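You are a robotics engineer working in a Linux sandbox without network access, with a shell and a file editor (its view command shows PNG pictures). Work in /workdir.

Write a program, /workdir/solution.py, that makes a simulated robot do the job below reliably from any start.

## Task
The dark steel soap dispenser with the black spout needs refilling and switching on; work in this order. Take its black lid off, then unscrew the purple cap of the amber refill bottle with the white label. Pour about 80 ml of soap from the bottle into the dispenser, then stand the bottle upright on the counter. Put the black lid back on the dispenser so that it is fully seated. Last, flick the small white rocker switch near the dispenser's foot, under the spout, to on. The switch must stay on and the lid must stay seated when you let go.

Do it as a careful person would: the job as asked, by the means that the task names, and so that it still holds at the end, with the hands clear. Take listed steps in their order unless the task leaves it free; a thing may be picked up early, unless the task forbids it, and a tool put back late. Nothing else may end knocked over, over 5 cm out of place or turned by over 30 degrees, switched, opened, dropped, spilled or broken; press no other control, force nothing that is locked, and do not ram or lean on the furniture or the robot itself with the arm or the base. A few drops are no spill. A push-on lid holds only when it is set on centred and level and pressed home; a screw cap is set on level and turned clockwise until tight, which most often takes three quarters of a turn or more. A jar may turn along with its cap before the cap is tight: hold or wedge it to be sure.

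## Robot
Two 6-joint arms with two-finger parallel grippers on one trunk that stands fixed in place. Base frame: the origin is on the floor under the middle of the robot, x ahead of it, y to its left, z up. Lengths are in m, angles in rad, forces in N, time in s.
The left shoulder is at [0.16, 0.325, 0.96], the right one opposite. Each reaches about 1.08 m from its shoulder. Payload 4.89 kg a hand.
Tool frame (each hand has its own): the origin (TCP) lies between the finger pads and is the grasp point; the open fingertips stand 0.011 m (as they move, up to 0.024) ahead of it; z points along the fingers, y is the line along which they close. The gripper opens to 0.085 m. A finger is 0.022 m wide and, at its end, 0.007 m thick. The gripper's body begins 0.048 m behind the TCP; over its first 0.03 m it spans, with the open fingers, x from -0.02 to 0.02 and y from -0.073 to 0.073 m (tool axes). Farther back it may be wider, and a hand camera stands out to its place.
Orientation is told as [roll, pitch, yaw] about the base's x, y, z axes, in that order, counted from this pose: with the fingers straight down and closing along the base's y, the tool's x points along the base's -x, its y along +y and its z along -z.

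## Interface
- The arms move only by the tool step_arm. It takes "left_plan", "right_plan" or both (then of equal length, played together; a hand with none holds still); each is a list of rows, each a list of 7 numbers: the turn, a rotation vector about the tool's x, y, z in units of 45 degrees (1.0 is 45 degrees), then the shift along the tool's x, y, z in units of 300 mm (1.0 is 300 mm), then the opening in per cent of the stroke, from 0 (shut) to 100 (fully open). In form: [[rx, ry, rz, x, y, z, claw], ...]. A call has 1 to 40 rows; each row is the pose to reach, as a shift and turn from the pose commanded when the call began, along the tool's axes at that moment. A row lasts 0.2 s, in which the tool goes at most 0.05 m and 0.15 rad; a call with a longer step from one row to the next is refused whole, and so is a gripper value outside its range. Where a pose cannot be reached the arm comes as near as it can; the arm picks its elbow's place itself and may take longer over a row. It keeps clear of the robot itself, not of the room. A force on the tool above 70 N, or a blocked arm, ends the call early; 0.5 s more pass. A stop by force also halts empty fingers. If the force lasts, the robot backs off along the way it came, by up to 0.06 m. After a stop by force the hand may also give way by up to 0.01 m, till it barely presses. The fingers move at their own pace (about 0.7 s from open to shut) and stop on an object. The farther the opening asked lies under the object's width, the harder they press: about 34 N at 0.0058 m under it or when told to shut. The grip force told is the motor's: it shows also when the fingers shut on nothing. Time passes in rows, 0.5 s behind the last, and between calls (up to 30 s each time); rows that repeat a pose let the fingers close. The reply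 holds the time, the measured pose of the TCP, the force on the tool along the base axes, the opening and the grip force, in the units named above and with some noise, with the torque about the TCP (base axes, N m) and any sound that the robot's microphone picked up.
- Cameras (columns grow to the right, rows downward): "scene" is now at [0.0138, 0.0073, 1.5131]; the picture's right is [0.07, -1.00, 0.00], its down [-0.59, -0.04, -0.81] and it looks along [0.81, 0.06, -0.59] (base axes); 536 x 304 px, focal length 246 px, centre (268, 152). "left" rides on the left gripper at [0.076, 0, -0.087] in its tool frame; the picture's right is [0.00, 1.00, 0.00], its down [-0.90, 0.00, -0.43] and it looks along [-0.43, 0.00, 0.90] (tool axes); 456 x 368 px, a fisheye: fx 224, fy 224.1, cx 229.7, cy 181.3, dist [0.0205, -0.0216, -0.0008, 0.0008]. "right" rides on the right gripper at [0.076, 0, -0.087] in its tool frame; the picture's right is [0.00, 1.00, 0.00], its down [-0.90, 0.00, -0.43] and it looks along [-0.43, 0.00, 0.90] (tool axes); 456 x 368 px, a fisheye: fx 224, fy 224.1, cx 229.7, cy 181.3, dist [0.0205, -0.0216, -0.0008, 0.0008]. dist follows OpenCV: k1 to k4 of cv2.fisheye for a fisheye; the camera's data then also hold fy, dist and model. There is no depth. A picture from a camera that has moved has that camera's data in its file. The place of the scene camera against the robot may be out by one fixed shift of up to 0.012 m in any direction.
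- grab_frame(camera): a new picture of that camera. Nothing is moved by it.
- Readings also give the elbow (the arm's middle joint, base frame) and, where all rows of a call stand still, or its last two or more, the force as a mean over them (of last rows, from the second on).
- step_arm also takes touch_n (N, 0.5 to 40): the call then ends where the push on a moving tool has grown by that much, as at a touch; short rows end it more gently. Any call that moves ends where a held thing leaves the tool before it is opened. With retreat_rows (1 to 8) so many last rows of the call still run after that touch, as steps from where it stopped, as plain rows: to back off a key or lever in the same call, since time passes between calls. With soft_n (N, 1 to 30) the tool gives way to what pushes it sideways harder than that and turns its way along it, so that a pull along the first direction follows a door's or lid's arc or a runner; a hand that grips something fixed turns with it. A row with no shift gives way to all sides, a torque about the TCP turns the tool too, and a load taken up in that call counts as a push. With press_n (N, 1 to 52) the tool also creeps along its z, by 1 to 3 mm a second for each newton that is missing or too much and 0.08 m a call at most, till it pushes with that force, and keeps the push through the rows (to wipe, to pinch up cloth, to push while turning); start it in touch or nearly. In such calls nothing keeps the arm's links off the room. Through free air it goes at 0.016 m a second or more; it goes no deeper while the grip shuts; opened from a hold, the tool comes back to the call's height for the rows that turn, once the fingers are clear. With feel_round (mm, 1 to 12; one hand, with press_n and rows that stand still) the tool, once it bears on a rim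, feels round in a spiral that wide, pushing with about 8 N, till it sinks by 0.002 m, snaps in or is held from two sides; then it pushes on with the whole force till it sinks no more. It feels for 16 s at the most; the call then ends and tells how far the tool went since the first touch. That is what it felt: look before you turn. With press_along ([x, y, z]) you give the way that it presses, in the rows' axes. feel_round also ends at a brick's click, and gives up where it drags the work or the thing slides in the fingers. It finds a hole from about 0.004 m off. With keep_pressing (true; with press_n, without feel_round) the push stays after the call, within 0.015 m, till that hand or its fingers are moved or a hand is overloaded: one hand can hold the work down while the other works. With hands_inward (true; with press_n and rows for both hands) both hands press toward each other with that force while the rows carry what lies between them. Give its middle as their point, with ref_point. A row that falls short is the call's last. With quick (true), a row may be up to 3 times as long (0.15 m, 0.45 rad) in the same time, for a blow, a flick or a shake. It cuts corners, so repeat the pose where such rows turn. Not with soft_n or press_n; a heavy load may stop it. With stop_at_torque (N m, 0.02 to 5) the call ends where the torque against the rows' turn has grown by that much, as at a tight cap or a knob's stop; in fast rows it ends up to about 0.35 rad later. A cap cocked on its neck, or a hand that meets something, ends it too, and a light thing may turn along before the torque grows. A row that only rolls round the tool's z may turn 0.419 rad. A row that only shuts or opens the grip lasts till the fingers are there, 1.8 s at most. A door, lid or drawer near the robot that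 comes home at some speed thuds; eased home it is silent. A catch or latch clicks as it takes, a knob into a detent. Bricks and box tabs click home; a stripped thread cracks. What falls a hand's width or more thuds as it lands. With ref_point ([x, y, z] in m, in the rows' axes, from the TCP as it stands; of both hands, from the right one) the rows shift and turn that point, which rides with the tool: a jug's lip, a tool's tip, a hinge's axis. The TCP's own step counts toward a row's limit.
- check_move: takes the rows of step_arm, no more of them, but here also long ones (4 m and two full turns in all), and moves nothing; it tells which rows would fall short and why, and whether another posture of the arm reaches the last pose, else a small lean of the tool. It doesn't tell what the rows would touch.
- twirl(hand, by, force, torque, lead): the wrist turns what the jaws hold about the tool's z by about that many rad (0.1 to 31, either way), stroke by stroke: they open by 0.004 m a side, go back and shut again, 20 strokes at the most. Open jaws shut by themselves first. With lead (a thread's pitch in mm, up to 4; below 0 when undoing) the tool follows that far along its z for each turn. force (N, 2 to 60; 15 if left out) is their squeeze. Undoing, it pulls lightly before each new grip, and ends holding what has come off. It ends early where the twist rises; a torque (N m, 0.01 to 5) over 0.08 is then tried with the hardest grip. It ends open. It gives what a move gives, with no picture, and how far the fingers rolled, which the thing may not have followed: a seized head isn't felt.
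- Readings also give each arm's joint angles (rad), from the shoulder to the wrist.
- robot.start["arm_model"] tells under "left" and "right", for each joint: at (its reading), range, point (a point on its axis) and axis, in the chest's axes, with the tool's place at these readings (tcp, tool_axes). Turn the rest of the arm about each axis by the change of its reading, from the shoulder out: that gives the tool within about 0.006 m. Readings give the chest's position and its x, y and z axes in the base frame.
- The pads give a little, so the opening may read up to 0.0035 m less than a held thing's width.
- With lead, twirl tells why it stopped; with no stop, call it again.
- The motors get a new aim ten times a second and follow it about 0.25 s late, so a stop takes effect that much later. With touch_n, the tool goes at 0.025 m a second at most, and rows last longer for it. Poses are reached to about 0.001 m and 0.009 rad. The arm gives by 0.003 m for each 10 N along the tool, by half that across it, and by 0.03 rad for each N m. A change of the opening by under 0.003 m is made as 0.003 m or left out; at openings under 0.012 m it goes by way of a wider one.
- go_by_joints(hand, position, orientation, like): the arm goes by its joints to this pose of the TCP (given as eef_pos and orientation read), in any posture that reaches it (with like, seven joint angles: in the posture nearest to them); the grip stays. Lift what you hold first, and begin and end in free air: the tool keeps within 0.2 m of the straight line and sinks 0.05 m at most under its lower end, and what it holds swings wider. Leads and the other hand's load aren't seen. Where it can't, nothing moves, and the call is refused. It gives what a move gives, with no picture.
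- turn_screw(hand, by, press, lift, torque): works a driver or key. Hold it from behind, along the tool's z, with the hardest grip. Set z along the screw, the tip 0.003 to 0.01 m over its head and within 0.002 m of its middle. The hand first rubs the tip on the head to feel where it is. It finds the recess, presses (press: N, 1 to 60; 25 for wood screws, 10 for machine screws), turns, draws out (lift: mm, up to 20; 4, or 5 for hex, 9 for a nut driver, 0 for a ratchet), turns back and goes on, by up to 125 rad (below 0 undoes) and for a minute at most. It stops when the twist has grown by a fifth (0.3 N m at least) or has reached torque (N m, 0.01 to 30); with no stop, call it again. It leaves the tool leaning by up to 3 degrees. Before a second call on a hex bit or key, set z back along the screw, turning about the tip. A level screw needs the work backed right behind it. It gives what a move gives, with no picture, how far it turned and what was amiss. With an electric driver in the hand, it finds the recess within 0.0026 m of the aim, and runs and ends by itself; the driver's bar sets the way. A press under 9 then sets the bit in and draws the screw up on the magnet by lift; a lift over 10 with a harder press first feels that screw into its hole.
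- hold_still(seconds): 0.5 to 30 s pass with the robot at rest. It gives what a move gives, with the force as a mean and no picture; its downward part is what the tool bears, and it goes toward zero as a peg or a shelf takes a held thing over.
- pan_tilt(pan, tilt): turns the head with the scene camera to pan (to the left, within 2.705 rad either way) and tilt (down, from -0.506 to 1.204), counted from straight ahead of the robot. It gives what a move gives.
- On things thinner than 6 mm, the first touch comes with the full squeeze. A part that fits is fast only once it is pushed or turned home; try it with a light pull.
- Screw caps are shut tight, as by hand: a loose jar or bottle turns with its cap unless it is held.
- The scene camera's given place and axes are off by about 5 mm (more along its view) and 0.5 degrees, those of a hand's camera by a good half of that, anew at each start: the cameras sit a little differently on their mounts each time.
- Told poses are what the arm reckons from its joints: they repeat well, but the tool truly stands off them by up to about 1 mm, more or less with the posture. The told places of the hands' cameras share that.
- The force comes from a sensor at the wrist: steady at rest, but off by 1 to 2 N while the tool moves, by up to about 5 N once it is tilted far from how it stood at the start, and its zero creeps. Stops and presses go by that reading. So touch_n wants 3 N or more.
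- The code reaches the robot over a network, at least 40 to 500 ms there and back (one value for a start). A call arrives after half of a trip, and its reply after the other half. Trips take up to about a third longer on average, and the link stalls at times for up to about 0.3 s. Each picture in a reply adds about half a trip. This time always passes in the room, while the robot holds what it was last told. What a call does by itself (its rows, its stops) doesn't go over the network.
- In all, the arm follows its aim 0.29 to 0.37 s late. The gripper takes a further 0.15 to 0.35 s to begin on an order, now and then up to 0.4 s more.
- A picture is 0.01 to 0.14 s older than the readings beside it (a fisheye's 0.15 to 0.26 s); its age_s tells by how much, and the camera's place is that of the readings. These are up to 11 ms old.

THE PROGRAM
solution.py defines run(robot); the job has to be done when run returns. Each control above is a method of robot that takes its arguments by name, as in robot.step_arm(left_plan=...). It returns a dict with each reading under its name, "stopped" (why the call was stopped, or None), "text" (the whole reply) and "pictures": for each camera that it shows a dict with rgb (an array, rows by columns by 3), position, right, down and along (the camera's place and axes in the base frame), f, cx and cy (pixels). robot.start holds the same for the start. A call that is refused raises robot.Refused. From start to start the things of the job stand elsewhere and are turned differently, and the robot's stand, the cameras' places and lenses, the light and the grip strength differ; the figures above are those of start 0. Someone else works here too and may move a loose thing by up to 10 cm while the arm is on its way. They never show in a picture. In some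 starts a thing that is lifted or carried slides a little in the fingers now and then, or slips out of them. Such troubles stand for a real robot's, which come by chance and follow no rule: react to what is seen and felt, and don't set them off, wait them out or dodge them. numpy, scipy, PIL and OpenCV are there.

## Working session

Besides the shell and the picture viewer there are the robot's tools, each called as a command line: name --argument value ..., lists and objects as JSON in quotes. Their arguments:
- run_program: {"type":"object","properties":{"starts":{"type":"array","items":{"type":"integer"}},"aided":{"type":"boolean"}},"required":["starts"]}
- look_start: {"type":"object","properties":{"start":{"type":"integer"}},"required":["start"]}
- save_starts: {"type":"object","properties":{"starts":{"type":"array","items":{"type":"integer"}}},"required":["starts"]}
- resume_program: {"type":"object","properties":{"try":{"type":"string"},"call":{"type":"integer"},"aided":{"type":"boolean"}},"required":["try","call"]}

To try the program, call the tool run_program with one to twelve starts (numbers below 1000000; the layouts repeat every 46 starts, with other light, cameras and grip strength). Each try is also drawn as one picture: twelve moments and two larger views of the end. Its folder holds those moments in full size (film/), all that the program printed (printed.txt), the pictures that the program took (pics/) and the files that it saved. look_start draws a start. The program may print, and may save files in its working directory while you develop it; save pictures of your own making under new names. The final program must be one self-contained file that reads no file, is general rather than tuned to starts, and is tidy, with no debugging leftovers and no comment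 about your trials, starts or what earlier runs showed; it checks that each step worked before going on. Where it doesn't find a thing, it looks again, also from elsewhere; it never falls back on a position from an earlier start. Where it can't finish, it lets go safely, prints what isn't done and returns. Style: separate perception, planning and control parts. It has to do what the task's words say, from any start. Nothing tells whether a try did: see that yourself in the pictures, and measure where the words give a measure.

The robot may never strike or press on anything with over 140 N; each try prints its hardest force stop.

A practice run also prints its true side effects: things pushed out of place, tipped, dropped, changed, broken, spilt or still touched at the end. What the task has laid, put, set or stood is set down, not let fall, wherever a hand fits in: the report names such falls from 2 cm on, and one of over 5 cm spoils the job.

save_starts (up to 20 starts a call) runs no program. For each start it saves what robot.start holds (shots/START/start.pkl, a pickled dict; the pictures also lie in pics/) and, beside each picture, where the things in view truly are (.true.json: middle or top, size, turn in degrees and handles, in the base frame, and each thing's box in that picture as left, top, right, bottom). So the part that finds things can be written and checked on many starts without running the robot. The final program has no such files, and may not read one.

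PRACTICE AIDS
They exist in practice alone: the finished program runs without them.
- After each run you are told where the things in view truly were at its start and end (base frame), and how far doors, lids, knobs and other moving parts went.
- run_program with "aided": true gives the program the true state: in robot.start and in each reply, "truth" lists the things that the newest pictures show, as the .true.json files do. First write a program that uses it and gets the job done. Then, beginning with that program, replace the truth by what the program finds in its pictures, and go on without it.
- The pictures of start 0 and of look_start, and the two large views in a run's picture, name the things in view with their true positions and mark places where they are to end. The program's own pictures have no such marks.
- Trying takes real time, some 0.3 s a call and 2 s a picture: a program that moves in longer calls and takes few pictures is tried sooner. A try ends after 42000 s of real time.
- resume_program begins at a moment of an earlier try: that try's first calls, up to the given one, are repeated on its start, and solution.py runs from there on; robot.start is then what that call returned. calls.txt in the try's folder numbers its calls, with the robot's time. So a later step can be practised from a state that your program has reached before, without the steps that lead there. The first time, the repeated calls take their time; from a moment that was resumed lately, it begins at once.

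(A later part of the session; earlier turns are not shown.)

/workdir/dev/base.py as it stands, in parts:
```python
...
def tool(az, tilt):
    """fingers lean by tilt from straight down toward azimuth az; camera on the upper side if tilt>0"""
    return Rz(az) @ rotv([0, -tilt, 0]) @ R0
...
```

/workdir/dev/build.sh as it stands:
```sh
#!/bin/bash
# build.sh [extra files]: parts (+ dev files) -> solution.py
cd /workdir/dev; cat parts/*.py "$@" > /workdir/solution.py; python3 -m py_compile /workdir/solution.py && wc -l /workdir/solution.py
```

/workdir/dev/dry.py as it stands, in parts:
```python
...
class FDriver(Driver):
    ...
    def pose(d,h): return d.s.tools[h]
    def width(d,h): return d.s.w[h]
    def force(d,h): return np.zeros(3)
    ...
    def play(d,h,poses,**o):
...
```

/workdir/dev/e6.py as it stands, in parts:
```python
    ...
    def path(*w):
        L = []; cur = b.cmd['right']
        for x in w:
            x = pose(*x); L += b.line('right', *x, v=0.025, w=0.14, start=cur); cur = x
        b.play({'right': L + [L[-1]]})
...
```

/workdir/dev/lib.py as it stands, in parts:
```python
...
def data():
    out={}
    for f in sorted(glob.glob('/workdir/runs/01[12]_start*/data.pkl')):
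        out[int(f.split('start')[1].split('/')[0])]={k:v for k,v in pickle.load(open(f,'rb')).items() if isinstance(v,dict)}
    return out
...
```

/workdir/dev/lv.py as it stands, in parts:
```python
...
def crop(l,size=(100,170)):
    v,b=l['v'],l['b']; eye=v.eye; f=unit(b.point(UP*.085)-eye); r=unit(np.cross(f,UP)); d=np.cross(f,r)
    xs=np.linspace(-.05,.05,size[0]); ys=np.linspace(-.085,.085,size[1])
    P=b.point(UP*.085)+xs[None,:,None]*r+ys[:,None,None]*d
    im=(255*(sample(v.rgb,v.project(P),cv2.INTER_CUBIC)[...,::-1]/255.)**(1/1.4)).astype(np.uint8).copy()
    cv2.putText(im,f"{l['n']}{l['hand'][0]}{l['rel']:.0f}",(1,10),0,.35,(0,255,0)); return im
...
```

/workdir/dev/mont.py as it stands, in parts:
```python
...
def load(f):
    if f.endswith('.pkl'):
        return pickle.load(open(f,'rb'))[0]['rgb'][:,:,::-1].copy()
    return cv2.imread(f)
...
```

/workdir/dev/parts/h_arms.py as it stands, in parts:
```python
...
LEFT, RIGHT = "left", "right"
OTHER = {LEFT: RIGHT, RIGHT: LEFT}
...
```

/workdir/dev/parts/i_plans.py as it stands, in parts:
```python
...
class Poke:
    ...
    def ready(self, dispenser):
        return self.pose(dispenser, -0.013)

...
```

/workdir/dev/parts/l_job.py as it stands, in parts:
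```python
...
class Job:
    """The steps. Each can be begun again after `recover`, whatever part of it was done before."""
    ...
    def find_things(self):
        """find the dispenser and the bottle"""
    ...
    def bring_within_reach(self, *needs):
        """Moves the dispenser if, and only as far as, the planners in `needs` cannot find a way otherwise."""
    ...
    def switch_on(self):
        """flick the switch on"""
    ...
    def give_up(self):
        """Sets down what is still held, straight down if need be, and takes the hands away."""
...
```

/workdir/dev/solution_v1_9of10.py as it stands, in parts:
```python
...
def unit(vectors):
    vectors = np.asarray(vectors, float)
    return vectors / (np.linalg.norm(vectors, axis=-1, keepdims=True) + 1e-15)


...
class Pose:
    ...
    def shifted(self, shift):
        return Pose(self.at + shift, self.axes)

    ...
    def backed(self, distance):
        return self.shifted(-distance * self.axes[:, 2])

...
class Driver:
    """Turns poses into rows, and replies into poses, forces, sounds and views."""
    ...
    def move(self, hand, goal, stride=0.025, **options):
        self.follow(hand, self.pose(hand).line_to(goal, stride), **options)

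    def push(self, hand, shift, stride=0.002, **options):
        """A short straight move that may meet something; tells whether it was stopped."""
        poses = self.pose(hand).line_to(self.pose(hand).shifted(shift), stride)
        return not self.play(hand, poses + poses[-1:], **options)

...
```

```bash
cd /workdir/runs; for d in 048_*; do echo == $d; cat $d/printed.txt; done; tail -n 45 048_start92000/calls.txt | awk '{printf "%s:%s:%s ", $1,$2,substr($4,1,2)}'; echo; ls 048_start92000/pics | grep png | tail -n 22 | tr '\n' ' '; cat /workdir/dev/wrap.py; cat /workdir/dev/resume.py
```

```text
== 048_start184002
== 048_start322003
== 048_start460004
== 048_start598011
== 048_start736015
== 048_start874016
== 048_start92000
== 048_start966023
132:257.3:gr 133:257.5:gr 134:259.1:st 135:260.2:st 136:263.1:st 137:264.6:st 138:266.0:st 139:267.1:st 140:268.6:st 141:270.0:st 142:271.7:st 143:273.1:st 144:274.2:st 145:275.4:st 146:277.1:st 147:279.1:st 148:285.7:st 149:285.8:gr 150:288.3:st 151:288.4:gr 152:290.9:st 153:291.0:gr 154:292.4:st 155:294.4:st 156:296.8:st 157:298.1:st 158:299.2:st 159:300.4:st 160:304.4:st 161:304.5:gr 162:306.0:st 163:306.1:gr 164:307.4:st 165:308.6:st 166:309.7:st 167:311.8:st 168:316.7:st 169:318.3:st 170:319.8:st 171:321.0:st 172:324.9:st 173:326.7:st 174:328.6:st 175:328.8:gr 176:332.2:st 
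124_right.png 131_right.png 133_right.png 135_right.png 139_left.png 141_left.png 143_left.png 145_left.png 150_left.png 151_left.png 153_left.png 154_left.png 156_left.png 157_left.png 159_left.png 160_left.png 178_left.png 181_left.png 183_left.png 192_right.png 194_right.png 207_left.png 

# ---------------- dev wrapper ----------------
import pickle as _pk, traceback as _tb, time as _tm, os as _os
_LOG = open('log.txt', 'w')
_T = {}; _VIEWS = []; _ST = {'n': 0, 't': 0, 'fit': Match(None, 0, 0)}
def log(*a):
    _LOG.write(f"[{_ST['n']} {_ST['t']:.0f}] " + ' '.join(str(x) for x in a) + '\n'); _LOG.flush()
def _r(v, k=1000, d=1): return np.round(np.asarray(v, float) * k, d).tolist()
_NAMES = {'dispenser': 'sensor soap dispenser', 'bottle': 'soap refill bottle', 'lid': 'dispenser lid', 'cap': 'bottle cap'}
class _Proxy:
    def __init__(s, robot):
        s.r = robot; s.Refused = robot.Refused; s.start = robot.start; s.note(robot.start)
    def note(s, reply):
        for t in reply.get('truth') or []:
            old = _T.get(t['name'])
            if old and t['name'] in _NAMES.values() and np.linalg.norm(np.subtract(t['centre'], old['centre'])) > 0.003 and t['name'] not in _ST.get('held', ()):
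                log('   moved', t['name'], _r(np.subtract(t['centre'], old['centre']), d=0), t.get('yaw'), old.get('yaw'))
            _T[t['name']] = t
        _ST['fresh'] = [t['name'] for t in reply.get('truth') or []]
    def __getattr__(s, name):
        def f(**kw):
            _ST['n'] += 1
            reply = getattr(s.r, name)(**kw); s.note(reply); _ST['t'] = reply.get('time', _ST['t'])
            ex = [l for l in reply['text'].split('\n') if l.startswith(('heard',))]
            if (reply.get('stopped') and 'as much as was asked' not in reply['stopped']) or ex or name == 'twirl': log('   ', name, str(reply.get('stopped'))[:90], ex, reply['text'].split('\n')[0][:200] if name == 'twirl' else '')
            return reply
        return f
def _true(name):
    key = _NAMES.get(name) or next((k for k in _T if 'cap' in k), None)
    t = _T.get(key)
    if not t: return None
    c = np.array(t['centre'], float)
    if name == 'dispenser':
        yaw = np.radians(t['yaw'] - 90); c = c - 0.0375 * heading(yaw); c[2] -= 0.086
        return Pose.standing(c, yaw)
    return Pose.standing(c - UP * {'bottle': 0.099, 'lid': 0.007, 'cap': 0.008}[name], np.radians(t.get('yaw', 0) - 90))
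def _err(name, pose):
    t = _true(name)
    if t is None: return ''
    mid = {'bottle': 0.099}.get(name, 0)
    return f"err {_r(pose.point(UP * mid) - t.at - UP * mid)} yaw {_r(wrap(pose.yaw - t.yaw), 57.3) if name in ('dispenser', 'lid') else ''} lean {_r(pose.lean, 57.3)}"
_fit = fit_outline
def fit_outline(*a, **k):
    m = _fit(*a, **k)
    if len(a[1]) == 1 and (len(a) < 5 or len(a[4]) != 4) or 'fit' not in _ST: _ST['fit'] = m
    return m
_view = Driver.view
def _v(self, camera):
    v = _view(self, camera)
    _VIEWS.append(dict(n=_ST['n'], camera=camera, tool=v.tool and (v.tool.at, v.tool.axes), width=v.width, mount=np.median(self.mounts[camera], axis=0) if camera in OTHER else None, truth=dict(_T), step=_ST.get('step'), pic=_ST['pic']))
    return v
_vi = View.__init__
def _vinit(self, picture, *a, **k):
    _ST['pic'] = dict(picture); _vi(self, picture, *a, **k)
View.__init__ = _vinit
Driver.view = _v
def _hook(cls, name, after):
    f = getattr(cls, name)
    def g(self, *a, **k):
        t0 = _tm.process_time()
        try: r = f(self, *a, **k)
        except Setback as e:
            name in ('track', 'recover') and log(name, [x for x in a if isinstance(x, str)], 'SETBACK', e, 'score', _r(_ST['fit'].score, 1, 2), f'v{len(_VIEWS) - 1}'); raise
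        after(self, r, _tm.process_time() - t0, *a, **k); return r
    setattr(cls, name, g)
def _tag(*t):
    if _VIEWS: _VIEWS[-1].setdefault('tags', []).append(t)
def _tracked(s, r, dt, name, hand, *a, **k):
    log('track', name, hand, f"v{len(_VIEWS) - 1} s {_ST['fit'].score:.2f} sh {_ST['fit'].shown:.2f}", _err(name, r), f'{dt:.1f}s' if dt > 1 else ''); _tag('track', name, r.at, r.axes)
_look = Scene.look_about
def _la(s, name, hand, view, match):
    r = _look(s, name, hand, view, match); log('about', name, hand, f'v{len(_VIEWS) - 3} {match.score:.2f} -> {r.score:.2f}', _r(r.pose.at - s.places[name].at, d=0)); return r
Scene.look_about = _la
_hook(Scene, 'track', _tracked)
_held = fit_held
def fit_held(name, shape, view, expected):
    m = _held(name, shape, view, expected); _ST['fit'] = m; d = expected.gap_to(m.pose)
    if d[0] > .003 or d[1] > .04: log('SLID', name, _r(view.tool.axes.T @ (m.pose.at - expected.at)), _r(d[1], 57.3), f's {m.score:.2f}')
    return m
def _checked(s, r, dt, hand, *a, **k):
    p = s.driver.pose(hand) @ r.seat; _ST['held'] = (_NAMES.get(r.name), {'bottle': 'bottle cap', 'dispenser': 'dispenser lid'}.get(r.name))
    log('load', r.name, f"v{len(_VIEWS) - 1} s {_ST['fit'].score:.2f} sh {_ST['fit'].shown:.2f} w {s.driver.width(hand)}", _err(r.name, p), 'seat', _r(r.seat.at)); _tag('load', r.name, p.at, p.axes)
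_hook(Scene, 'check_load', _checked)
_hook(Scene, 'survey', lambda s, r, dt, *a, **k: log('survey', [(n, _err(n, p)) for n, p in s.places.items()], f'{dt:.1f}s'))
_hook(Hands, 'set_down', lambda s, r, dt, hand, place, *a, **k: log('set down', hand, _r(place.at, 1, 3), _r(place.yaw, 57.3, 0), 'F', _r(s.driver.force(hand), 1), f'{dt:.1f}s'))
_hook(Hands, 'close', lambda s, r, dt, hand, name, *a, **k: log('close', hand, name, s.driver.width(hand), 'z', _r(s.driver.pose(hand).axes[:, 2], 1, 2), 'x', _r(s.driver.pose(hand).axes[:, 0], 1, 2), 'F', _r(s.driver.force(hand), 1)))
_hook(Hands, 'bear_down', lambda s, r, dt, hand, n, *a, **k: log('bear', n, _r(s.driver.force(hand), 1), _r(s.driver.pose(hand).at[2])))
_hook(Hands, 'release', lambda s, r, dt, *a, **k: _ST.update(held=()))
_hook(Hands, 'travel', lambda s, r, dt, hand, *a, **k: dt > 2 and log('travel', hand, f'{dt:.1f}s'))
_hook(Job, 'gauge_soap', lambda s, r, dt, *a, **k: log('gauge', _r(r[0]), _r(r[1], 1), f'v{len(_VIEWS) - 1}'))
_hook(Job, 'tip_bottle', lambda s, r, dt, tilt, **k: log('tipped', _r(tilt, 57.3)))
def _state(job):
    s = job.scene; P = lambda p: (p.at, p.axes)
    return dict(start={k: v for k, v in job.driver.robot.start.items() if k in ('arm_model', 'chest position')}, mounts={h: list(m) for h, m in job.driver.mounts.items()}, opening=dict(job.driver.opening),
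                places={n: P(p) for n, p in s.places.items()}, loads={h: l and (l.name, P(l.seat)) for h, l in s.loads.items()},
                counter=s.counter and dict(s.counter.__dict__), shapes={n: next(k for k, v in globals().items() if v is sh and k.isupper()) for n, sh in s.shapes.items()},
                live=s.sensor_live, job={k: (('P', *P(v)) if isinstance(v, Pose) else v) for k, v in job.__dict__.items() if isinstance(v, (float, int, np.ndarray, type(None), Pose))}, tools={h: P(job.driver.pose(h)) for h in OTHER})
_hook(Hands, 'find', lambda s, r, dt, name, *a, **k: log('find', name, r, f"s {_ST['fit'].score:.2f}", _err(name, s.scene.places[name]) if r else ''))
_hook(Job, 'recover', lambda s, r, dt, *a, **k: (log('recovered'), _ST.update(held=())))
_hook(Job, 'poke_switch', lambda s, r, dt, p, n, h, **k: log('poke', _r(p.angle, 57.3, 0), n, h, r))
_hook(Job, 'carry_dispenser', lambda s, r, dt, p, **k: log('carried disp to', _r(p.at - s.home.at, d=0), _r(wrap(p.yaw - s.home.yaw), 57.3, 0)))
_steps = Job.steps
def _dsteps(job):
    def wrapped(step):
        def g():
            _ST['step'] = step.__name__; log('==', step.__name__); _ST.setdefault('states', []).append((_ST['n'], step.__name__, _state(job)))
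            try: return step()
            except Exception as e:
                log('SETBACK', e, '' if isinstance(e, Setback) else _tb.format_exc()[-400:], [l.name for l in _tb.extract_tb(e.__traceback__) if l.name not in 'g f require'][-4:]); _ST['states'].append((_ST['n'], 'setback', _state(job))); raise
        g.__name__ = step.__name__; g.__doc__ = step.__doc__
        return g
    return [wrapped(s) for s in _steps(job)][_ST.get('skip', 0):]
Job.steps = _dsteps
SETBACKS_ALLOWED = 3
_run = run
def run(robot):
    try: _run(_Proxy(robot))
    except Exception: print(_tb.format_exc()[-100:]); log('\n'.join(l for l in _tb.format_exc().split('\n') if '^' not in l and 'File' not in l and 'f(self' not in l))
    finally: _pk.dump(dict(views=_VIEWS, states=_ST.get('states')), open('data.pkl', 'wb'))

def _restore(job, robot, folder, step):
    st = next(s for n, name, s in _pk.load(open(f'/workdir/runs/{folder}/data.pkl', 'rb'))['states'] if name == step)
    d = job.driver = Driver.__new__(Driver); d.robot, d.reading, d.sounds, d.opening, d.mounts = robot, robot.start, set(), dict(st['opening']), {h: list(np.reshape(m, (-1, 3))) for h, m in st['mounts'].items()}
    if 'left_eef_pos' not in d.reading: d.wait(0.5)
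    s = job.scene = Scene(d, {h: Arm(st['start'], h) for h in OTHER}); job.hands = Hands(d, s)
    s.counter = Counter.__new__(Counter); s.counter.__dict__.update(st['counter']); C = s.counter; C.distances = C.distances if C.distances.shape[0] > 20 else np.ascontiguousarray(C.distances.transpose(1, 2, 0), np.float32)
    for n, p in st['places'].items(): s.put(n, Pose(*p))
    s.loads = {h: l and Load(l[0], Pose(*l[1])) for h, l in st['loads'].items()}; s.shapes = {n: globals()[k] for n, k in st['shapes'].items()}
    d.opening = {h: 0.0 if s.loads[h] else WIDE_OPEN for h in OTHER}
    s.sensor_live = st['live']; job.__dict__.update({k: Pose(*v[1:]) if isinstance(v, tuple) else v for k, v in st['job'].items()}); robot.start = {**robot.start, **st['start']}
    _ST['skip'] = [f.__name__ for f in _steps(job)].index(step)
def resume_at(folder, step): Job.__init__ = lambda job, robot: _restore(job, robot, folder, step)
```

View /workdir/runs/048_start92000/film.png

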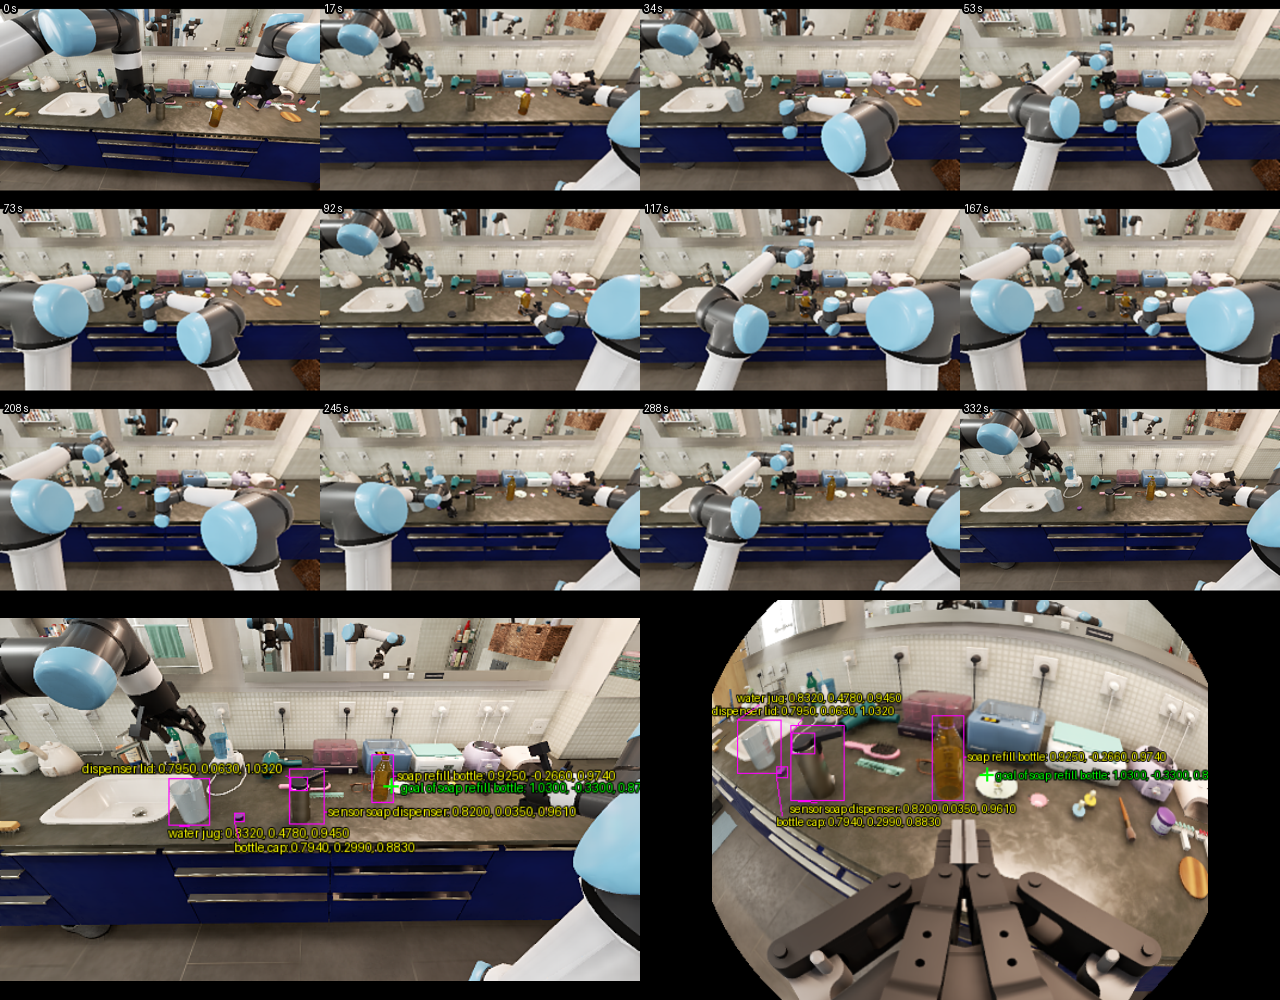

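```bash
cd /workdir; cp solution.py dev/solution_v2_30of31.py; cp -r dev/parts dev/parts_v2; cat > solution.py <<'EOF'
def run(robot):
    print(robot.start["text"])
    r = robot.grab_frame(camera="right")
    print(r["text"])
EOF
```

```text
(no output)
```

resume_program --try "048_start92000" --call 168

```text
start 92000: the program ran to its end; ended at 317 s after 1 calls; force stops 0; side effects: soap dispenser is still touched; soap switch is still touched; picture: runs/049_start92000/film.png
truly, at the start (base frame, m): sensor soap dispenser middle [0.819, 0.034, 0.961], turned 40.0 degrees; soap refill bottle middle [0.745, -0.325, 0.974], turned 112.0 degrees; counter top [1.03, -0.33, 0.875], turned -180.0 degrees; bottle cap middle [0.745, -0.325, 1.068], turned 112.0 degrees
truly, at the end (base frame, m): sensor soap dispenser middle [0.82, 0.035, 0.961], turned 41.0 degrees; soap refill bottle middle [0.925, -0.266, 0.974], turned 115.0 degrees; dispenser switch middle [0.823, 0.031, 0.905], turned to -8.9 degrees (shut -9.0, open 9.0); dispenser lid middle [0.795, 0.064, 1.032], turned 39.0 degrees; comb middle [0.944, -0.03, 0.877], turned -90.0 degrees; hairbrush middle [1.006, 0.055, 0.895], turned -90.0 degrees; bottle cap middle [0.794, 0.299, 0.883], turned 114.0 degrees; reading glasses middle [0.99, -0.21, 0.896], turned -85.0 degrees; care chest top drawer middle [0.852, 0.25, 0.77], slid to 0.0 (shut 0.0, open 0.36); heated roller middle [1.185, -0.025, 0.95], turned -180.0 degrees; heated roller middle [1.185, -0.09, 0.95], turned -180.0 degrees; makeup chest top drawer middle [0.852, -0.35, 0.77], slid to 0.0 (shut 0.0, open 0.36); care chest middle drawer middle [0.853, 0.25, 0.621], slid to 0.0 (shut 0.0, open 0.36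); heated roller set middle [1.2, -0.09, 0.917], turned -90.0 degrees; heated roller middle [1.185, -0.155, 0.95], turned -180.0 degrees; hair dryer switch middle [1.198, 0.155, 0.921], slid to 0.0 (shut 0.0, open 0.022)
truly, parts that move: care chest top drawer slides from 0 (shut) to 360 (open) mm: 0 at the start, 0 to 0 on the way, 0 at the end; care chest middle drawer slides from 0 (shut) to 360 (open) mm: 0 at the start, 0 to 0 on the way, 0 at the end; makeup chest top drawer slides from 0 (shut) to 360 (open) mm: 0 at the start, 0 to 0 on the way, 0 at the end; makeup chest middle drawer slides from 0 (shut) to 360 (open) mm: 0 at the start, 0 to 0 on the way, 0 at the end; cleaner lid turns from 0 (shut) to 100 (open) degrees: -0 at the start, -0 to -0 on the way, -0 at the end; roller set lid turns from 0 (shut) to 100 (open) degrees: -0 at the start, -0 to -0 on the way, -0 at the end; dispenser switch turns from -9 (shut) to 9 (open) degrees: -8.9 at the start, -8.9 to -8.9 on the way, -8.9 at the end; hair dryer switch slides from 0 (shut) to 22 (open) mm: 0 at the start, 0 to 0 on the way, 0 at the end
time: 316.7
left_eef_pos: [0.7964, 0.0624, 1.0059]
left_orientation: [0.005, 0.0, -0.864]
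left_wrist_force: [-0.5, 1.0, 0.3]
left_torque: [0.2, -0.04, 0.0]
left_gripper_width: 0.072
left_gripper_force: 26.4
left_joint angles: [0.29, 0.836, 0.0, 0.728, 1.567, 1.574, -0.574]
left_elbow: [0.3601, 0.3242, 1.245]
right_eef_pos: [0.8239, 0.0035, 0.914]
right_orientation: [0.656, 1.227, -1.243]
right_wrist_force: [0.0, -3.8, -0.7]
right_torque: [0.23, 0.02, 0.1]
right_gripper_width: 0.0
right_gripper_force: 21.6
right_joint angles: [0.103, 1.073, 0.0, 0.756, -0.3, -0.529, -0.709]
right_elbow: [0.4311, -0.375, 1.1629]
right joints allow a turn about the tool's z of: [3.665, -2.269]
chest position: [-0.0, -0.0, 0.9601]
chest axes: [[1.0, 0.0, 0.0], [0.0, 1.0, 0.0], [0.0, 0.0, 1.0]]
head pan, tilt: [0.002, 0.618]
heard: click
stopped in row 21 (right hand): the force on the tool changed by as much as was asked; the commanded pose now lies on the row's line, as far along as the tool got
taken
```

```bash
cd /workdir/dev; ./build.sh; cmp ../solution.py solution_v2_30of31.py && echo restored; cd ../runs; cat */log.txt */printed.txt 2>/dev/null | grep -o "heard[^]]*" | sort | uniq -c | sort -rn | head -20; echo; grep -h -B1 -A1 "heard: click" 0[34]*/log.txt | cut -c1-150 | head -120
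```

```text
2254 /workdir/solution.py
restored
     69 heard: pop'
     62 heard: snap'
     59 heard: click'
      2 heard: thud'
      1 heard: click

[163 598] bear 12 [2.1, 1.6, 10.6] 1007.6
[165 606]     step_arm stopped in row 23 (right hand): the force on the tool changed by as much as was asked; the ['heard: click'] 
[166 607] poke 65.0 10 0.0 True
--
[195 361] bear 12 [-1.4, -1.0, 10.1] 1008.2
[197 368]     step_arm stopped in row 23 (right hand): the force on the tool changed by as much as was asked; the ['heard: click'] 
[198 370] poke 72.0 10 0.0 True
--
[166 296] bear 12 [0.6, 0.6, 10.5] 1008.0
[168 303]     step_arm stopped in row 21 (right hand): the force on the tool changed by as much as was asked; the ['heard: click'] 
[169 305] poke 65.0 10 0.0 True
--
[175 340] bear 12 [1.3, 0.7, 11.9] 1007.2
[177 349]     step_arm stopped in row 24 (right hand): the force on the tool changed by as much as was asked; the ['heard: click'] 
[178 350] poke 65.0 10 0.0 True
--
[219 432] bear 12 [2.0, 1.5, 10.4] 1006.2
[221 441]     step_arm stopped in row 26 (right hand): the force on the tool changed by as much as was asked; the ['heard: click'] 
[222 442] poke -65.0 10 0.0 True
--
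[191 334] bear 12 [-1.2, -0.5, 10.0] 1008.0
[193 341]     step_arm stopped in row 20 (right hand): the force on the tool changed by as much as was asked; the ['heard: click'] 
[194 342] poke -72.0 10 0.0 True
--
[187 340] bear 12 [-3.0, -0.2, 9.8] 1010.2
[189 348]     step_arm stopped in row 22 (right hand): the force on the tool changed by as much as was asked; the ['heard: click'] 
[190 349] poke -65.0 10 0.0 True
--
[186 373] bear 12 [0.5, 0.2, 11.4] 1007.4
[188 381]     step_arm stopped in row 25 (right hand): the force on the tool changed by as much as was asked; the ['heard: click'] 
[189 383] poke -65.0 10 0.0 True
--
[173 356] bear 12 [-0.5, 0.0, 10.6] 1007.7
[175 364]     step_arm stopped in row 24 (right hand): the force on the tool changed by as much as was asked; the ['heard: click'] 
[176 366] poke -65.0 10 0.0 True
--
[196 345] bear 12 [-1.2, 1.4, 12.1] 1008.9
[198 353]     step_arm stopped in row 24 (right hand): the force on the tool changed by as much as was asked; the ['heard: click'] 
[199 354] poke -72.0 10 0.0 True
--
[201 411] bear 12 [-1.8, 0.5, 10.7] 1009.7
[203 419]     step_arm stopped in row 24 (right hand): the force on the tool changed by as much as was asked; the ['heard: click'] 
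[204 421] poke -65.0 10 0.0 True
--
[190 335]    moved dispenser lid [2.0, 3.0, 0.0] -4.0 -4.0
[190 342]     step_arm None ['heard: click'] 
[191 344] poke -65.0 20 0.0 True
--
[192 362] bear 12 [-0.8, 0.2, 11.1] 1008.3
[194 370]     step_arm stopped in row 26 (right hand): the force on the tool changed by as much as was asked; the ['heard: click'] 
[195 372] poke -65.0 10 0.0 True
--
[166 286] bear 12 [-2.1, -0.7, 11.0] 1007.5
[168 294]     step_arm stopped in row 25 (right hand): the force on the tool changed by as much as was asked; the ['heard: click'] 
[169 295] poke 65.0 10 0.0 True
--
[188 431] bear 12 [1.3, 0.1, 9.8] 1007.7
[190 440]     step_arm stopped in row 26 (right hand): the force on the tool changed by as much as was asked; the ['heard: click'] 
[191 442] poke 65.0 10 0.0 True
--
[189 327] bear 12 [-2.5, 3.2, 11.8] 1008.7
[191 335]     step_arm stopped in row 23 (right hand): the force on the tool changed by as much as was asked; the ['heard: click'] 
[192 337] poke 58.0 10 0.0 True
--
[233 445]    moved bottle cap [13.0, 2.0, 0.0] 88.0 86.0
[233 450]     step_arm stopped in row 21 (right hand): the force on the tool changed by as much as was asked; the ['heard: click'] 
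[234 452] poke 58.0 10 0.0 True
--
[182 369] bear 12 [3.6, 0.7, 11.5] 1010.2
[184 376]     step_arm stopped in row 21 (right hand): the force on the tool changed by as much as was asked; the ['heard: click'] 
[185 378] poke 65.0 10 0.0 True
--
[166 338] bear 12 [-0.5, -2.1, 10.1] 1010.1
[168 346]     step_arm stopped in row 23 (right hand): the force on the tool changed by as much as was asked; the ['heard: click'] 
[169 348] poke 65.0 10 0.0 True
--
[166 317] bear 12 [-2.6, -0.8, 10.0] 1008.9
[168 324]     step_arm stopped in row 23 (right hand): the force on the tool changed by as much as was asked; the ['heard: click'] 
[169 326] poke -58.0 10 0.0 True
--
[194 387] bear 12 [-1.0, 0.4, 10.0] 1009.4
[196 395]     step_arm stopped in row 25 (right hand): the force on the tool changed by as much as was asked; the ['heard: click'] 
[197 397] poke -58.0 10 0.0 True
--
[215 490] bear 12 [-1.5, -0.6, 9.4] 1008.1
[217 498]     step_arm stopped in row 22 (right hand): the force on the tool changed by as much as was asked; the ['heard: click'] 
[218 500] poke -58.0 10 0.0 True
--
[186 359] bear 12 [0.3, 0.8, 12.9] 1008.4
[188 366]     step_arm stopped in row 20 (right hand): the force on the tool changed by as much as was asked; the ['heard: click'] 
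[189 368] poke 65.0 10 0.0 True
--
[203 414] bear 12 [-0.9, -0.1, 11.3] 1008.0
[205 422]     step_arm stopped in row 22 (right hand): the force on the tool changed by as much as was asked; the ['heard: click'] 
[206 423] poke -65.0 10 0.0 True
--
[201 350] bear 12 [-2.0, 0.4, 12.7] 1006.2
[203 358]     step_arm stopped in row 26 (right hand): the force on the tool changed by as much as was asked; the ['heard: click'] 
[204 360] poke 65.0 10 0.0 True
--
[201 386] bear 12 [1.6, 1.6, 10.0] 1008.3
[203 393]     step_arm stopped in row 20 (right hand): the force on the tool changed by as much as was asked; the ['heard: click'] 
[204 394] poke 58.0 10 0.0 True
--
[169 285] bear 12 [-1.8, 3.4, 11.2] 1008.3
[171 292]     step_arm stopped in row 23 (right hand): the force on the tool changed by as much as was asked; the ['heard: click'] 
[172 294] poke -58.0 10 0.0 True
--
[182 357] bear 12 [1.6, 2.2, 10.0] 1010.9
[184 365]     step_arm stopped in row 23 (right hand): the force on the tool changed by as much as was asked; the ['heard: click'] 
[185 366] poke 58.0 10 0.0 True
--
[176 306] bear 12 [-0.4, 2.7, 9.4] 1008.4
[178 314]     step_arm stopped in row 24 (right hand): the force on the tool changed by as much as was asked; the ['heard: click'] 
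[179 315] poke 58.0 10 0.0 True
--
[205 400] bear 12 [1.3, 0.3, 10.9] 1010.5
[207 408]     step_arm stopped in row 25 (right hand): the force on the tool changed by as much as was asked; the ['heard: click'] 
[208 410] poke 58.0 10 0.0 True
--
```

```bash
cd /workdir/runs; ls 049_start92000/pics; python - <<'EOF'
from PIL import Image
import glob
fs=['048_start92000/pics/192_right.png','048_start92000/pics/194_right.png']+sorted(glob.glob('049_start92000/pics/*right.png'))[-1:]
print(fs)
ims=[Image.open(f).convert('RGB').crop((128,110,328,310)).resize((500,500),Image.BICUBIC) for f in fs]
W=Image.new('RGB',(1500,500))
for i,m in enumerate(ims): W.paste(m,(500*i,0))
W.save('/workdir/dev/sw.png')
EOF
```

```text
201_right.json
201_right.png
['048_start92000/pics/192_right.png', '048_start92000/pics/194_right.png', '049_start92000/pics/201_right.png']
```

View /workdir/dev/sw.png

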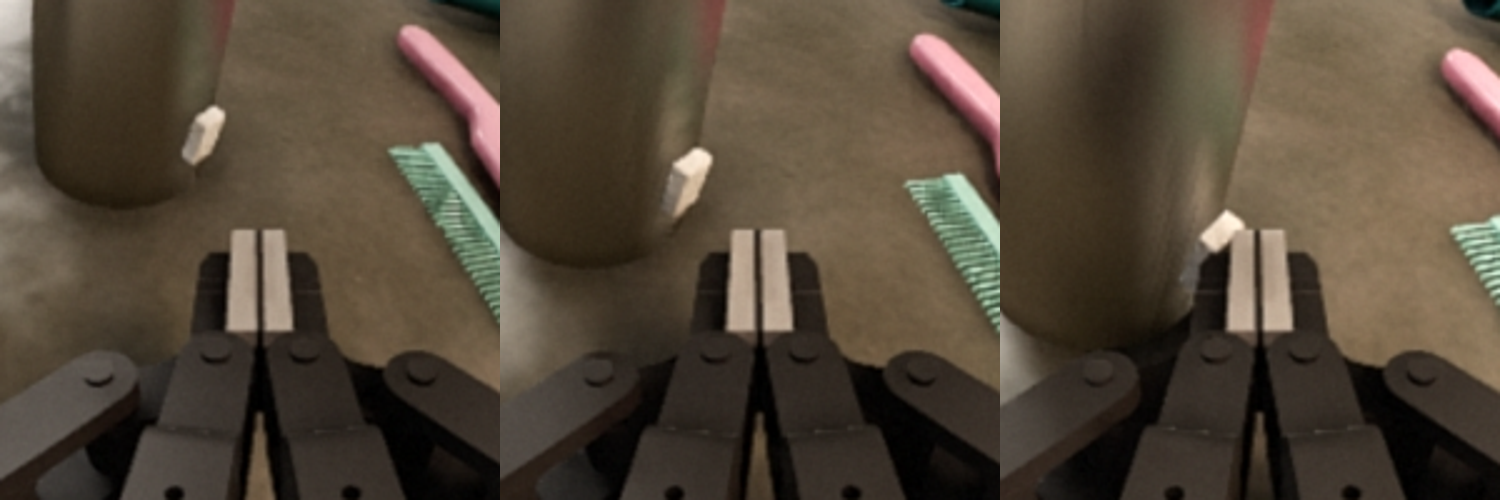

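```bash
cd /workdir/dev; cat > probe1.py <<'EOF'

def _sw(reply):
    t = [t for t in reply.get('truth') or [] if t['name'] == 'dispenser switch']
    return t[0] if t else None
def run(robot):
    d = Driver.__new__(Driver); d.robot, d.reading, d.sounds, d.opening, d.mounts = robot, robot.start, set(), {LEFT: 0.0, RIGHT: 0.0}, {h: [] for h in OTHER}
    p0 = d.pose(RIGHT); goal = np.array([0.8239, 0.0035, 0.914]); way = unit((goal - p0.at) * [1, 1, 0])
    r = robot.grab_frame(camera='right'); print(p0.at, p0.axes.round(3).tolist(), way, _sw(r), [t for t in r['truth'] if 'soap disp' in t['name']])
    d.push(RIGHT, way * 0.007, 0.002)
    for k in range(16):
        d.sounds.clear()
        d.play(RIGHT, [p0.shifted(way * (0.008 + 0.001 * k))] * 3)
        r = robot.grab_frame(camera='right'); s = _sw(r)
        print(k, round(1000 * (d.pose(RIGHT).at - p0.at) @ way, 1), d.force(RIGHT), d.force(LEFT), d.sounds, s and {k: v for k, v in s.items() if k not in ('name', 'box', 'size')})
        if np.linalg.norm(d.force(RIGHT)) > 22: break
EOF
./build.sh probe1.py
```

```text
2269 /workdir/solution.py
```

resume_program --try "048_start92000" --call 167 --aided true

```text
start 92000: the program ran to its end; ended at 339 s after 34 calls; force stops 0; side effects: soap dispenser is still touched; soap switch is still touched; picture: runs/050_start92000/film.png
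truly, at the start (base frame, m): sensor soap dispenser middle [0.819, 0.034, 0.961], turned 40.0 degrees; soap refill bottle middle [0.745, -0.325, 0.974], turned 112.0 degrees; counter top [1.03, -0.33, 0.875], turned -180.0 degrees; bottle cap middle [0.745, -0.325, 1.068], turned 112.0 degrees
truly, at the end (base frame, m): sensor soap dispenser middle [0.818, 0.038, 0.961], turned 41.0 degrees; soap refill bottle middle [0.925, -0.266, 0.974], turned 115.0 degrees; dispenser switch middle [0.819, 0.037, 0.905], turned to 9.0 degrees (shut -9.0, open 9.0); dispenser lid middle [0.796, 0.062, 1.035], turned 39.0 degrees; comb middle [0.944, -0.03, 0.877], turned -90.0 degrees; hairbrush middle [1.006, 0.055, 0.895], turned -90.0 degrees; bottle cap middle [0.794, 0.299, 0.883], turned 114.0 degrees; reading glasses middle [0.99, -0.21, 0.896], turned -85.0 degrees; care chest top drawer middle [0.852, 0.25, 0.77], slid to 0.0 (shut 0.0, open 0.36); heated roller middle [1.185, -0.025, 0.95], turned -180.0 degrees; care chest middle drawer middle [0.853, 0.25, 0.621], slid to 0.0 (shut 0.0, open 0.36); heated roller middle [1.185, -0.09, 0.95], turned -180.0 degrees; makeup chest top drawer middle [0.852, -0.35, 0.77], slid to 0.0 (shut 0.0, open 0.36); heated roller set middle [1.2, -0.09, 0.917], turned -90.0 degrees; heated roller middle [1.185, -0.155, 0.95], turned -180.0 degrees; hair dryer middle [1.145, 0.173, 0.914], turned -90.0 degrees
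truly, parts that move: care chest top drawer slides from 0 (shut) to 360 (open) mm: 0 at the start, 0 to 0 on the way, 0 at the end; care chest middle drawer slides from 0 (shut) to 360 (open) mm: 0 at the start, 0 to 0 on the way, 0 at the end; makeup chest top drawer slides from 0 (shut) to 360 (open) mm: 0 at the start, 0 to 0 on the way, 0 at the end; makeup chest middle drawer slides from 0 (shut) to 360 (open) mm: 0 at the start, 0 to 0 on the way, 0 at the end; cleaner lid turns from 0 (shut) to 100 (open) degrees: -0 at the start, -0 to -0 on the way, -0 at the end; roller set lid turns from 0 (shut) to 100 (open) degrees: -0 at the start, -0 to -0 on the way, -0 at the end; dispenser switch turns from -9 (shut) to 9 (open) degrees: -9 at the start, -9 to 9 on the way, 9 at the end
027, 0.91]], 'moves': 'turns', 'axis': [-0.76, -0.65, 0.0], 'pivot': [0.822, 0.032, 0.905], 'now': -8.7, 'shut_open': [-9.0, 9.0]}
6 13.5 [ 2.2 -8.2 -0.3] [-0.4  2.   6.3] set() {'centre': [0.823, 0.031, 0.905], 'handles': [[0.826, 0.028, 0.91]], 'moves': 'turns', 'axis': [-0.76, -0.65, 0.0], 'pivot': [0.822, 0.032, 0.905], 'now': -8.0, 'shut_open': [-9.0, 9.0]}
7 13.9 [ 1.6 -9.7 -0.6] [-2.9  2.   7.7] set() {'centre': [0.823, 0.031, 0.905], 'handles': [[0.826, 0.028, 0.91]], 'moves': 'turns', 'axis': [-0.76, -0.65, 0.0], 'pivot': [0.822, 0.033, 0.905], 'now': -7.6, 'shut_open': [-9.0, 9.0]}
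8 16.6 [ 2.2 -7.5  1. ] [-1.9  2.8  6.4] {'heard', 'click'} {'centre': [0.823, 0.031, 0.905], 'handles': [[0.824, 0.03, 0.912]], 'moves': 'turns', 'axis': [-0.76, -0.65, 0.0], 'pivot': [0.822, 0.033, 0.905], 'now': 9.0, 'shut_open': [-9.0, 9.0]}
9 16.7 [ 3.1 -7.2  1.9] [-2.2  2.8  6.7] set() {'centre': [0.823, 0.031, 0.905], 'handles': [[0.824, 0.03, 0.912]], 'moves': 'turns', 'axis': [-0.76, -0.65, 0.0], 'pivot': [0.822, 0.033, 0.905], 'now': 9.0, 'shut_open': [-9.0, 9.0]}
10 16.9 [ 4.7 -9.2  4. ] [-2.5  3.5  6.3] set() {'centre': [0.823, 0.031, 0.905], 'handles': [[0.824, 0.03, 0.912]], 'moves': 'turns', 'axis': [-0.76, -0.65, 0.0], 'pivot': [0.822, 0.033, 0.905], 'now': 9.0, 'shut_open': [-9.0, 9.0]}
11 17.6 [  5.8 -12.4   6.3] [-3.6  4.4  6.7] set() {'centre': [0.823, 0.032, 0.905], 'handles': [[0.824, 0.03, 0.912]], 'moves': 'turns', 'axis': [-0.76, -0.65, 0.0], 'pivot': [0.821, 0.033, 0.905], 'now': 9.0, 'shut_open': [-9.0, 9.0]}
12 17.9 [  6.3 -14.4   6.5] [-3.7  4.9  6.3] set() {'centre': [0.823, 0.032, 0.905], 'handles': [[0.824, 0.03, 0.912]], 'moves': 'turns', 'axis': [-0.76, -0.65, 0.0], 'pivot': [0.821, 0.033, 0.905], 'now': 9.0, 'shut_open': [-9.0, 9.0]}
13 21.3 [  7.2 -14.9   6. ] [-3.6  6.1  8.5] set() {'centre': [0.821, 0.035, 0.905], 'handles': [[0.822, 0.033, 0.911]], 'moves': 'turns', 'axis': [-0.76, -0.65, 0.0], 'pivot': [0.82, 0.037, 0.905], 'now': 9.0, 'shut_open': [-9.0, 9.0]}
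14 21.4 [  9.  -14.6   4.6] [-4.4  5.8  8.9] set() {'centre': [0.821, 0.035, 0.905], 'handles': [[0.822, 0.033, 0.911]], 'moves': 'turns', 'axis': [-0.76, -0.65, -0.01], 'pivot': [0.82, 0.037, 0.905], 'now': 9.0, 'shut_open': [-9.0, 9.0]}
15 24.0 [  6.9 -14.7   4. ] [-4.   6.1 10. ] set() {'centre': [0.819, 0.037, 0.905], 'handles': [[0.821, 0.035, 0.911]], 'moves': 'turns', 'axis': [-0.76, -0.65, 0.0], 'pivot': [0.818, 0.038, 0.905], 'now': 9.0, 'shut_open': [-9.0, 9.0]}
```

```bash
cd /workdir/dev; ./build.sh
```

```text
2254 /workdir/solution.py
```

```bash
cd /workdir; cmp solution.py dev/solution_v2_30of31.py && echo "final build in place"; cut -c1-420 runs/050_start92000/printed.txt | sed "s/'moves.*'pivot'/'pivot'/; s/'shut_open.*//" | head -12; ls runs/050_start92000/pics | grep png | tr '\n' ' '
```

```text
final build in place
[ 0.8329 -0.0068  0.9135] [[-0.108, 0.938, 0.331], [0.319, -0.282, 0.905], [0.941, 0.203, -0.269]] [-0.65798686  0.75302941  0.        ] {'name': 'dispenser switch', 'centre': [0.823, 0.03, 0.905], 'handles': [[0.826, 0.027, 0.91]], 'pivot': [0.822, 0.032, 0.905], 'now': -9.0, 
0 7.3 [-0.2 -2.2 -0.3] [-0.5 -0.8  9. ] set() {'centre': [0.823, 0.03, 0.905], 'handles': [[0.826, 0.027, 0.91]], 'pivot': [0.822, 0.032, 0.905], 'now': -9.0, 
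1 9.9 [-0.1 -2.7 -0.4] [1.4 0.1 7.2] set() {'centre': [0.823, 0.03, 0.905], 'handles': [[0.826, 0.027, 0.91]], 'pivot': [0.822, 0.031, 0.905], 'now': -9.0, 
2 9.9 [-0.3 -2.4  0.1] [-1.4 -1.2  8.3] set() {'centre': [0.823, 0.03, 0.905], 'handles': [[0.826, 0.027, 0.91]], 'pivot': [0.822, 0.031, 0.905], 'now': -9.0, 
3 10.3 [-0.2 -2.5 -0.2] [-0.1 -0.9  7.6] set() {'centre': [0.823, 0.03, 0.905], 'handles': [[0.826, 0.027, 0.91]], 'pivot': [0.822, 0.031, 0.905], 'now': -9.0, 
4 11.7 [-0.9 -4.9 -0.4] [-1.2 -1.6  7.7] set() {'centre': [0.823, 0.03, 0.905], 'handles': [[0.826, 0.027, 0.91]], 'pivot': [0.822, 0.032, 0.905], 'now': -8.8, 
5 12.5 [ 2.  -4.1  0. ] [1.2 0.6 6.1] set() {'centre': [0.823, 0.03, 0.905], 'handles': [[0.826, 0.027, 0.91]], 'pivot': [0.822, 0.032, 0.905], 'now': -8.7, 
6 13.5 [ 2.2 -8.2 -0.3] [-0.4  2.   6.3] set() {'centre': [0.823, 0.031, 0.905], 'handles': [[0.826, 0.028, 0.91]], 'pivot': [0.822, 0.032, 0.905], 'now': -8.0, 
7 13.9 [ 1.6 -9.7 -0.6] [-2.9  2.   7.7] set() {'centre': [0.823, 0.031, 0.905], 'handles': [[0.826, 0.028, 0.91]], 'pivot': [0.822, 0.033, 0.905], 'now': -7.6, 
8 16.6 [ 2.2 -7.5  1. ] [-1.9  2.8  6.4] {'heard', 'click'} {'centre': [0.823, 0.031, 0.905], 'handles': [[0.824, 0.03, 0.912]], 'pivot': [0.822, 0.033, 0.905], 'now': 9.0, 
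9 16.7 [ 3.1 -7.2  1.9] [-2.2  2.8  6.7] set() {'centre': [0.823, 0.031, 0.905], 'handles': [[0.824, 0.03, 0.912]], 'pivot': [0.822, 0.033, 0.905], 'now': 9.0, 
10 16.9 [ 4.7 -9.2  4. ] [-2.5  3.5  6.3] set() {'centre': [0.823, 0.031, 0.905], 'handles': [[0.824, 0.03, 0.912]], 'pivot': [0.822, 0.033, 0.905], 'now': 9.0, 
200_right.png 203_right.png 205_right.png 207_right.png 209_right.png 212_right.png 214_right.png 216_right.png 218_right.png 220_right.png 222_right.png 224_right.png 226_right.png 228_right.png 230_right.png 232_right.png 235_right.png 
```

```bash
cd /workdir/dev; cat > sw1.py <<'EOF'
import sys, glob, pickle, os
sys.path.insert(0,'/workdir')
import numpy as np
out=[]
for f in sorted(glob.glob('/workdir/runs/0[2-4]*/data.pkl')):
    try: D=pickle.load(open(f,'rb'))
    except Exception as e: continue
    for v in D['views']:
        if v.get('step')=='switch_on' and v['camera']=='right' and v['width']<0.01 and v.get('tags') and 'pic' in v:
            t=v['truth'].get('dispenser switch')
            out.append(dict(run=f.split('/')[-2],n=v['n'],pic=v['pic'],tool=v['tool'],width=v['width'],mount=v['mount'],tags=v['tags'],sw=t,disp=v['truth'].get('sensor soap dispenser')))
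pickle.dump(out,open('switchviews.pkl','wb'))
print(len(out), len({o['run'] for o in out}))
print([ (o['sw'],o['disp']) for o in out if o['sw']][-1])
print(sorted({o['sw']['now'] for o in out if o['sw']}))
EOF
python sw1.py
```

```text
124 59
({'name': 'dispenser switch', 'centre': [0.91, 0.117, 0.905], 'handles': [[0.912, 0.113, 0.91]], 'moves': 'turns', 'axis': [-0.86, -0.52, 0.0], 'pivot': [0.909, 0.118, 0.905], 'now': -9.0, 'shut_open': [-9.0, 9.0]}, {'name': 'sensor soap dispenser', 'centre': [0.908, 0.121, 0.961], 'size': [0.072, 0.141, 0.172], 'yaw': 31.0, 'tilt': 0, 'foot_top_z': [0.875, 1.047]})
[-9.0]
```

```bash
cd /workdir/dev; cat > probe2.py <<'EOF'

import pickle as _pk
_OUT = []
def run(robot):
    job = Job(robot); job.find_things()
    job.bring_within_reach(plan_steadying)
    poke0 = Job.poke_switch
    def snap(self, poke, tag):
        for back in (0.03, 0.015):
            self.driver.move(RIGHT, poke.ready(self.scene.places["dispenser"]).backed(back))
            r = robot.grab_frame(camera=RIGHT); tool = self.driver.pose(RIGHT); P = self.scene.places["dispenser"]
            _OUT.append(dict(tag=tag, back=back, pic=dict(r["pictures"][RIGHT]), tool=(tool.at, tool.axes), width=self.driver.width(RIGHT),
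                             mount=np.median(self.driver.mounts[RIGHT], axis=0), place=(P.at, P.axes), truth=r.get("truth"), angle=poke.angle))
        self.driver.move(RIGHT, poke.ready(self.scene.places["dispenser"]).backed(0.03))
    def poked(self, poke, newtons, higher):
        if not _OUT: snap(self, poke, 'before')
        done = poke0(self, poke, newtons, higher); snap(self, poke, 'after'); print(newtons, done, end='; ')
        return done
    Job.poke_switch = poked
    try:
        job.switch_on()
    except Setback as e: print(e)
    _pk.dump(_OUT, open('sw.pkl', 'wb'))
    job.give_up()
EOF
./build.sh probe2.py
```

```text
2278 /workdir/solution.py
```

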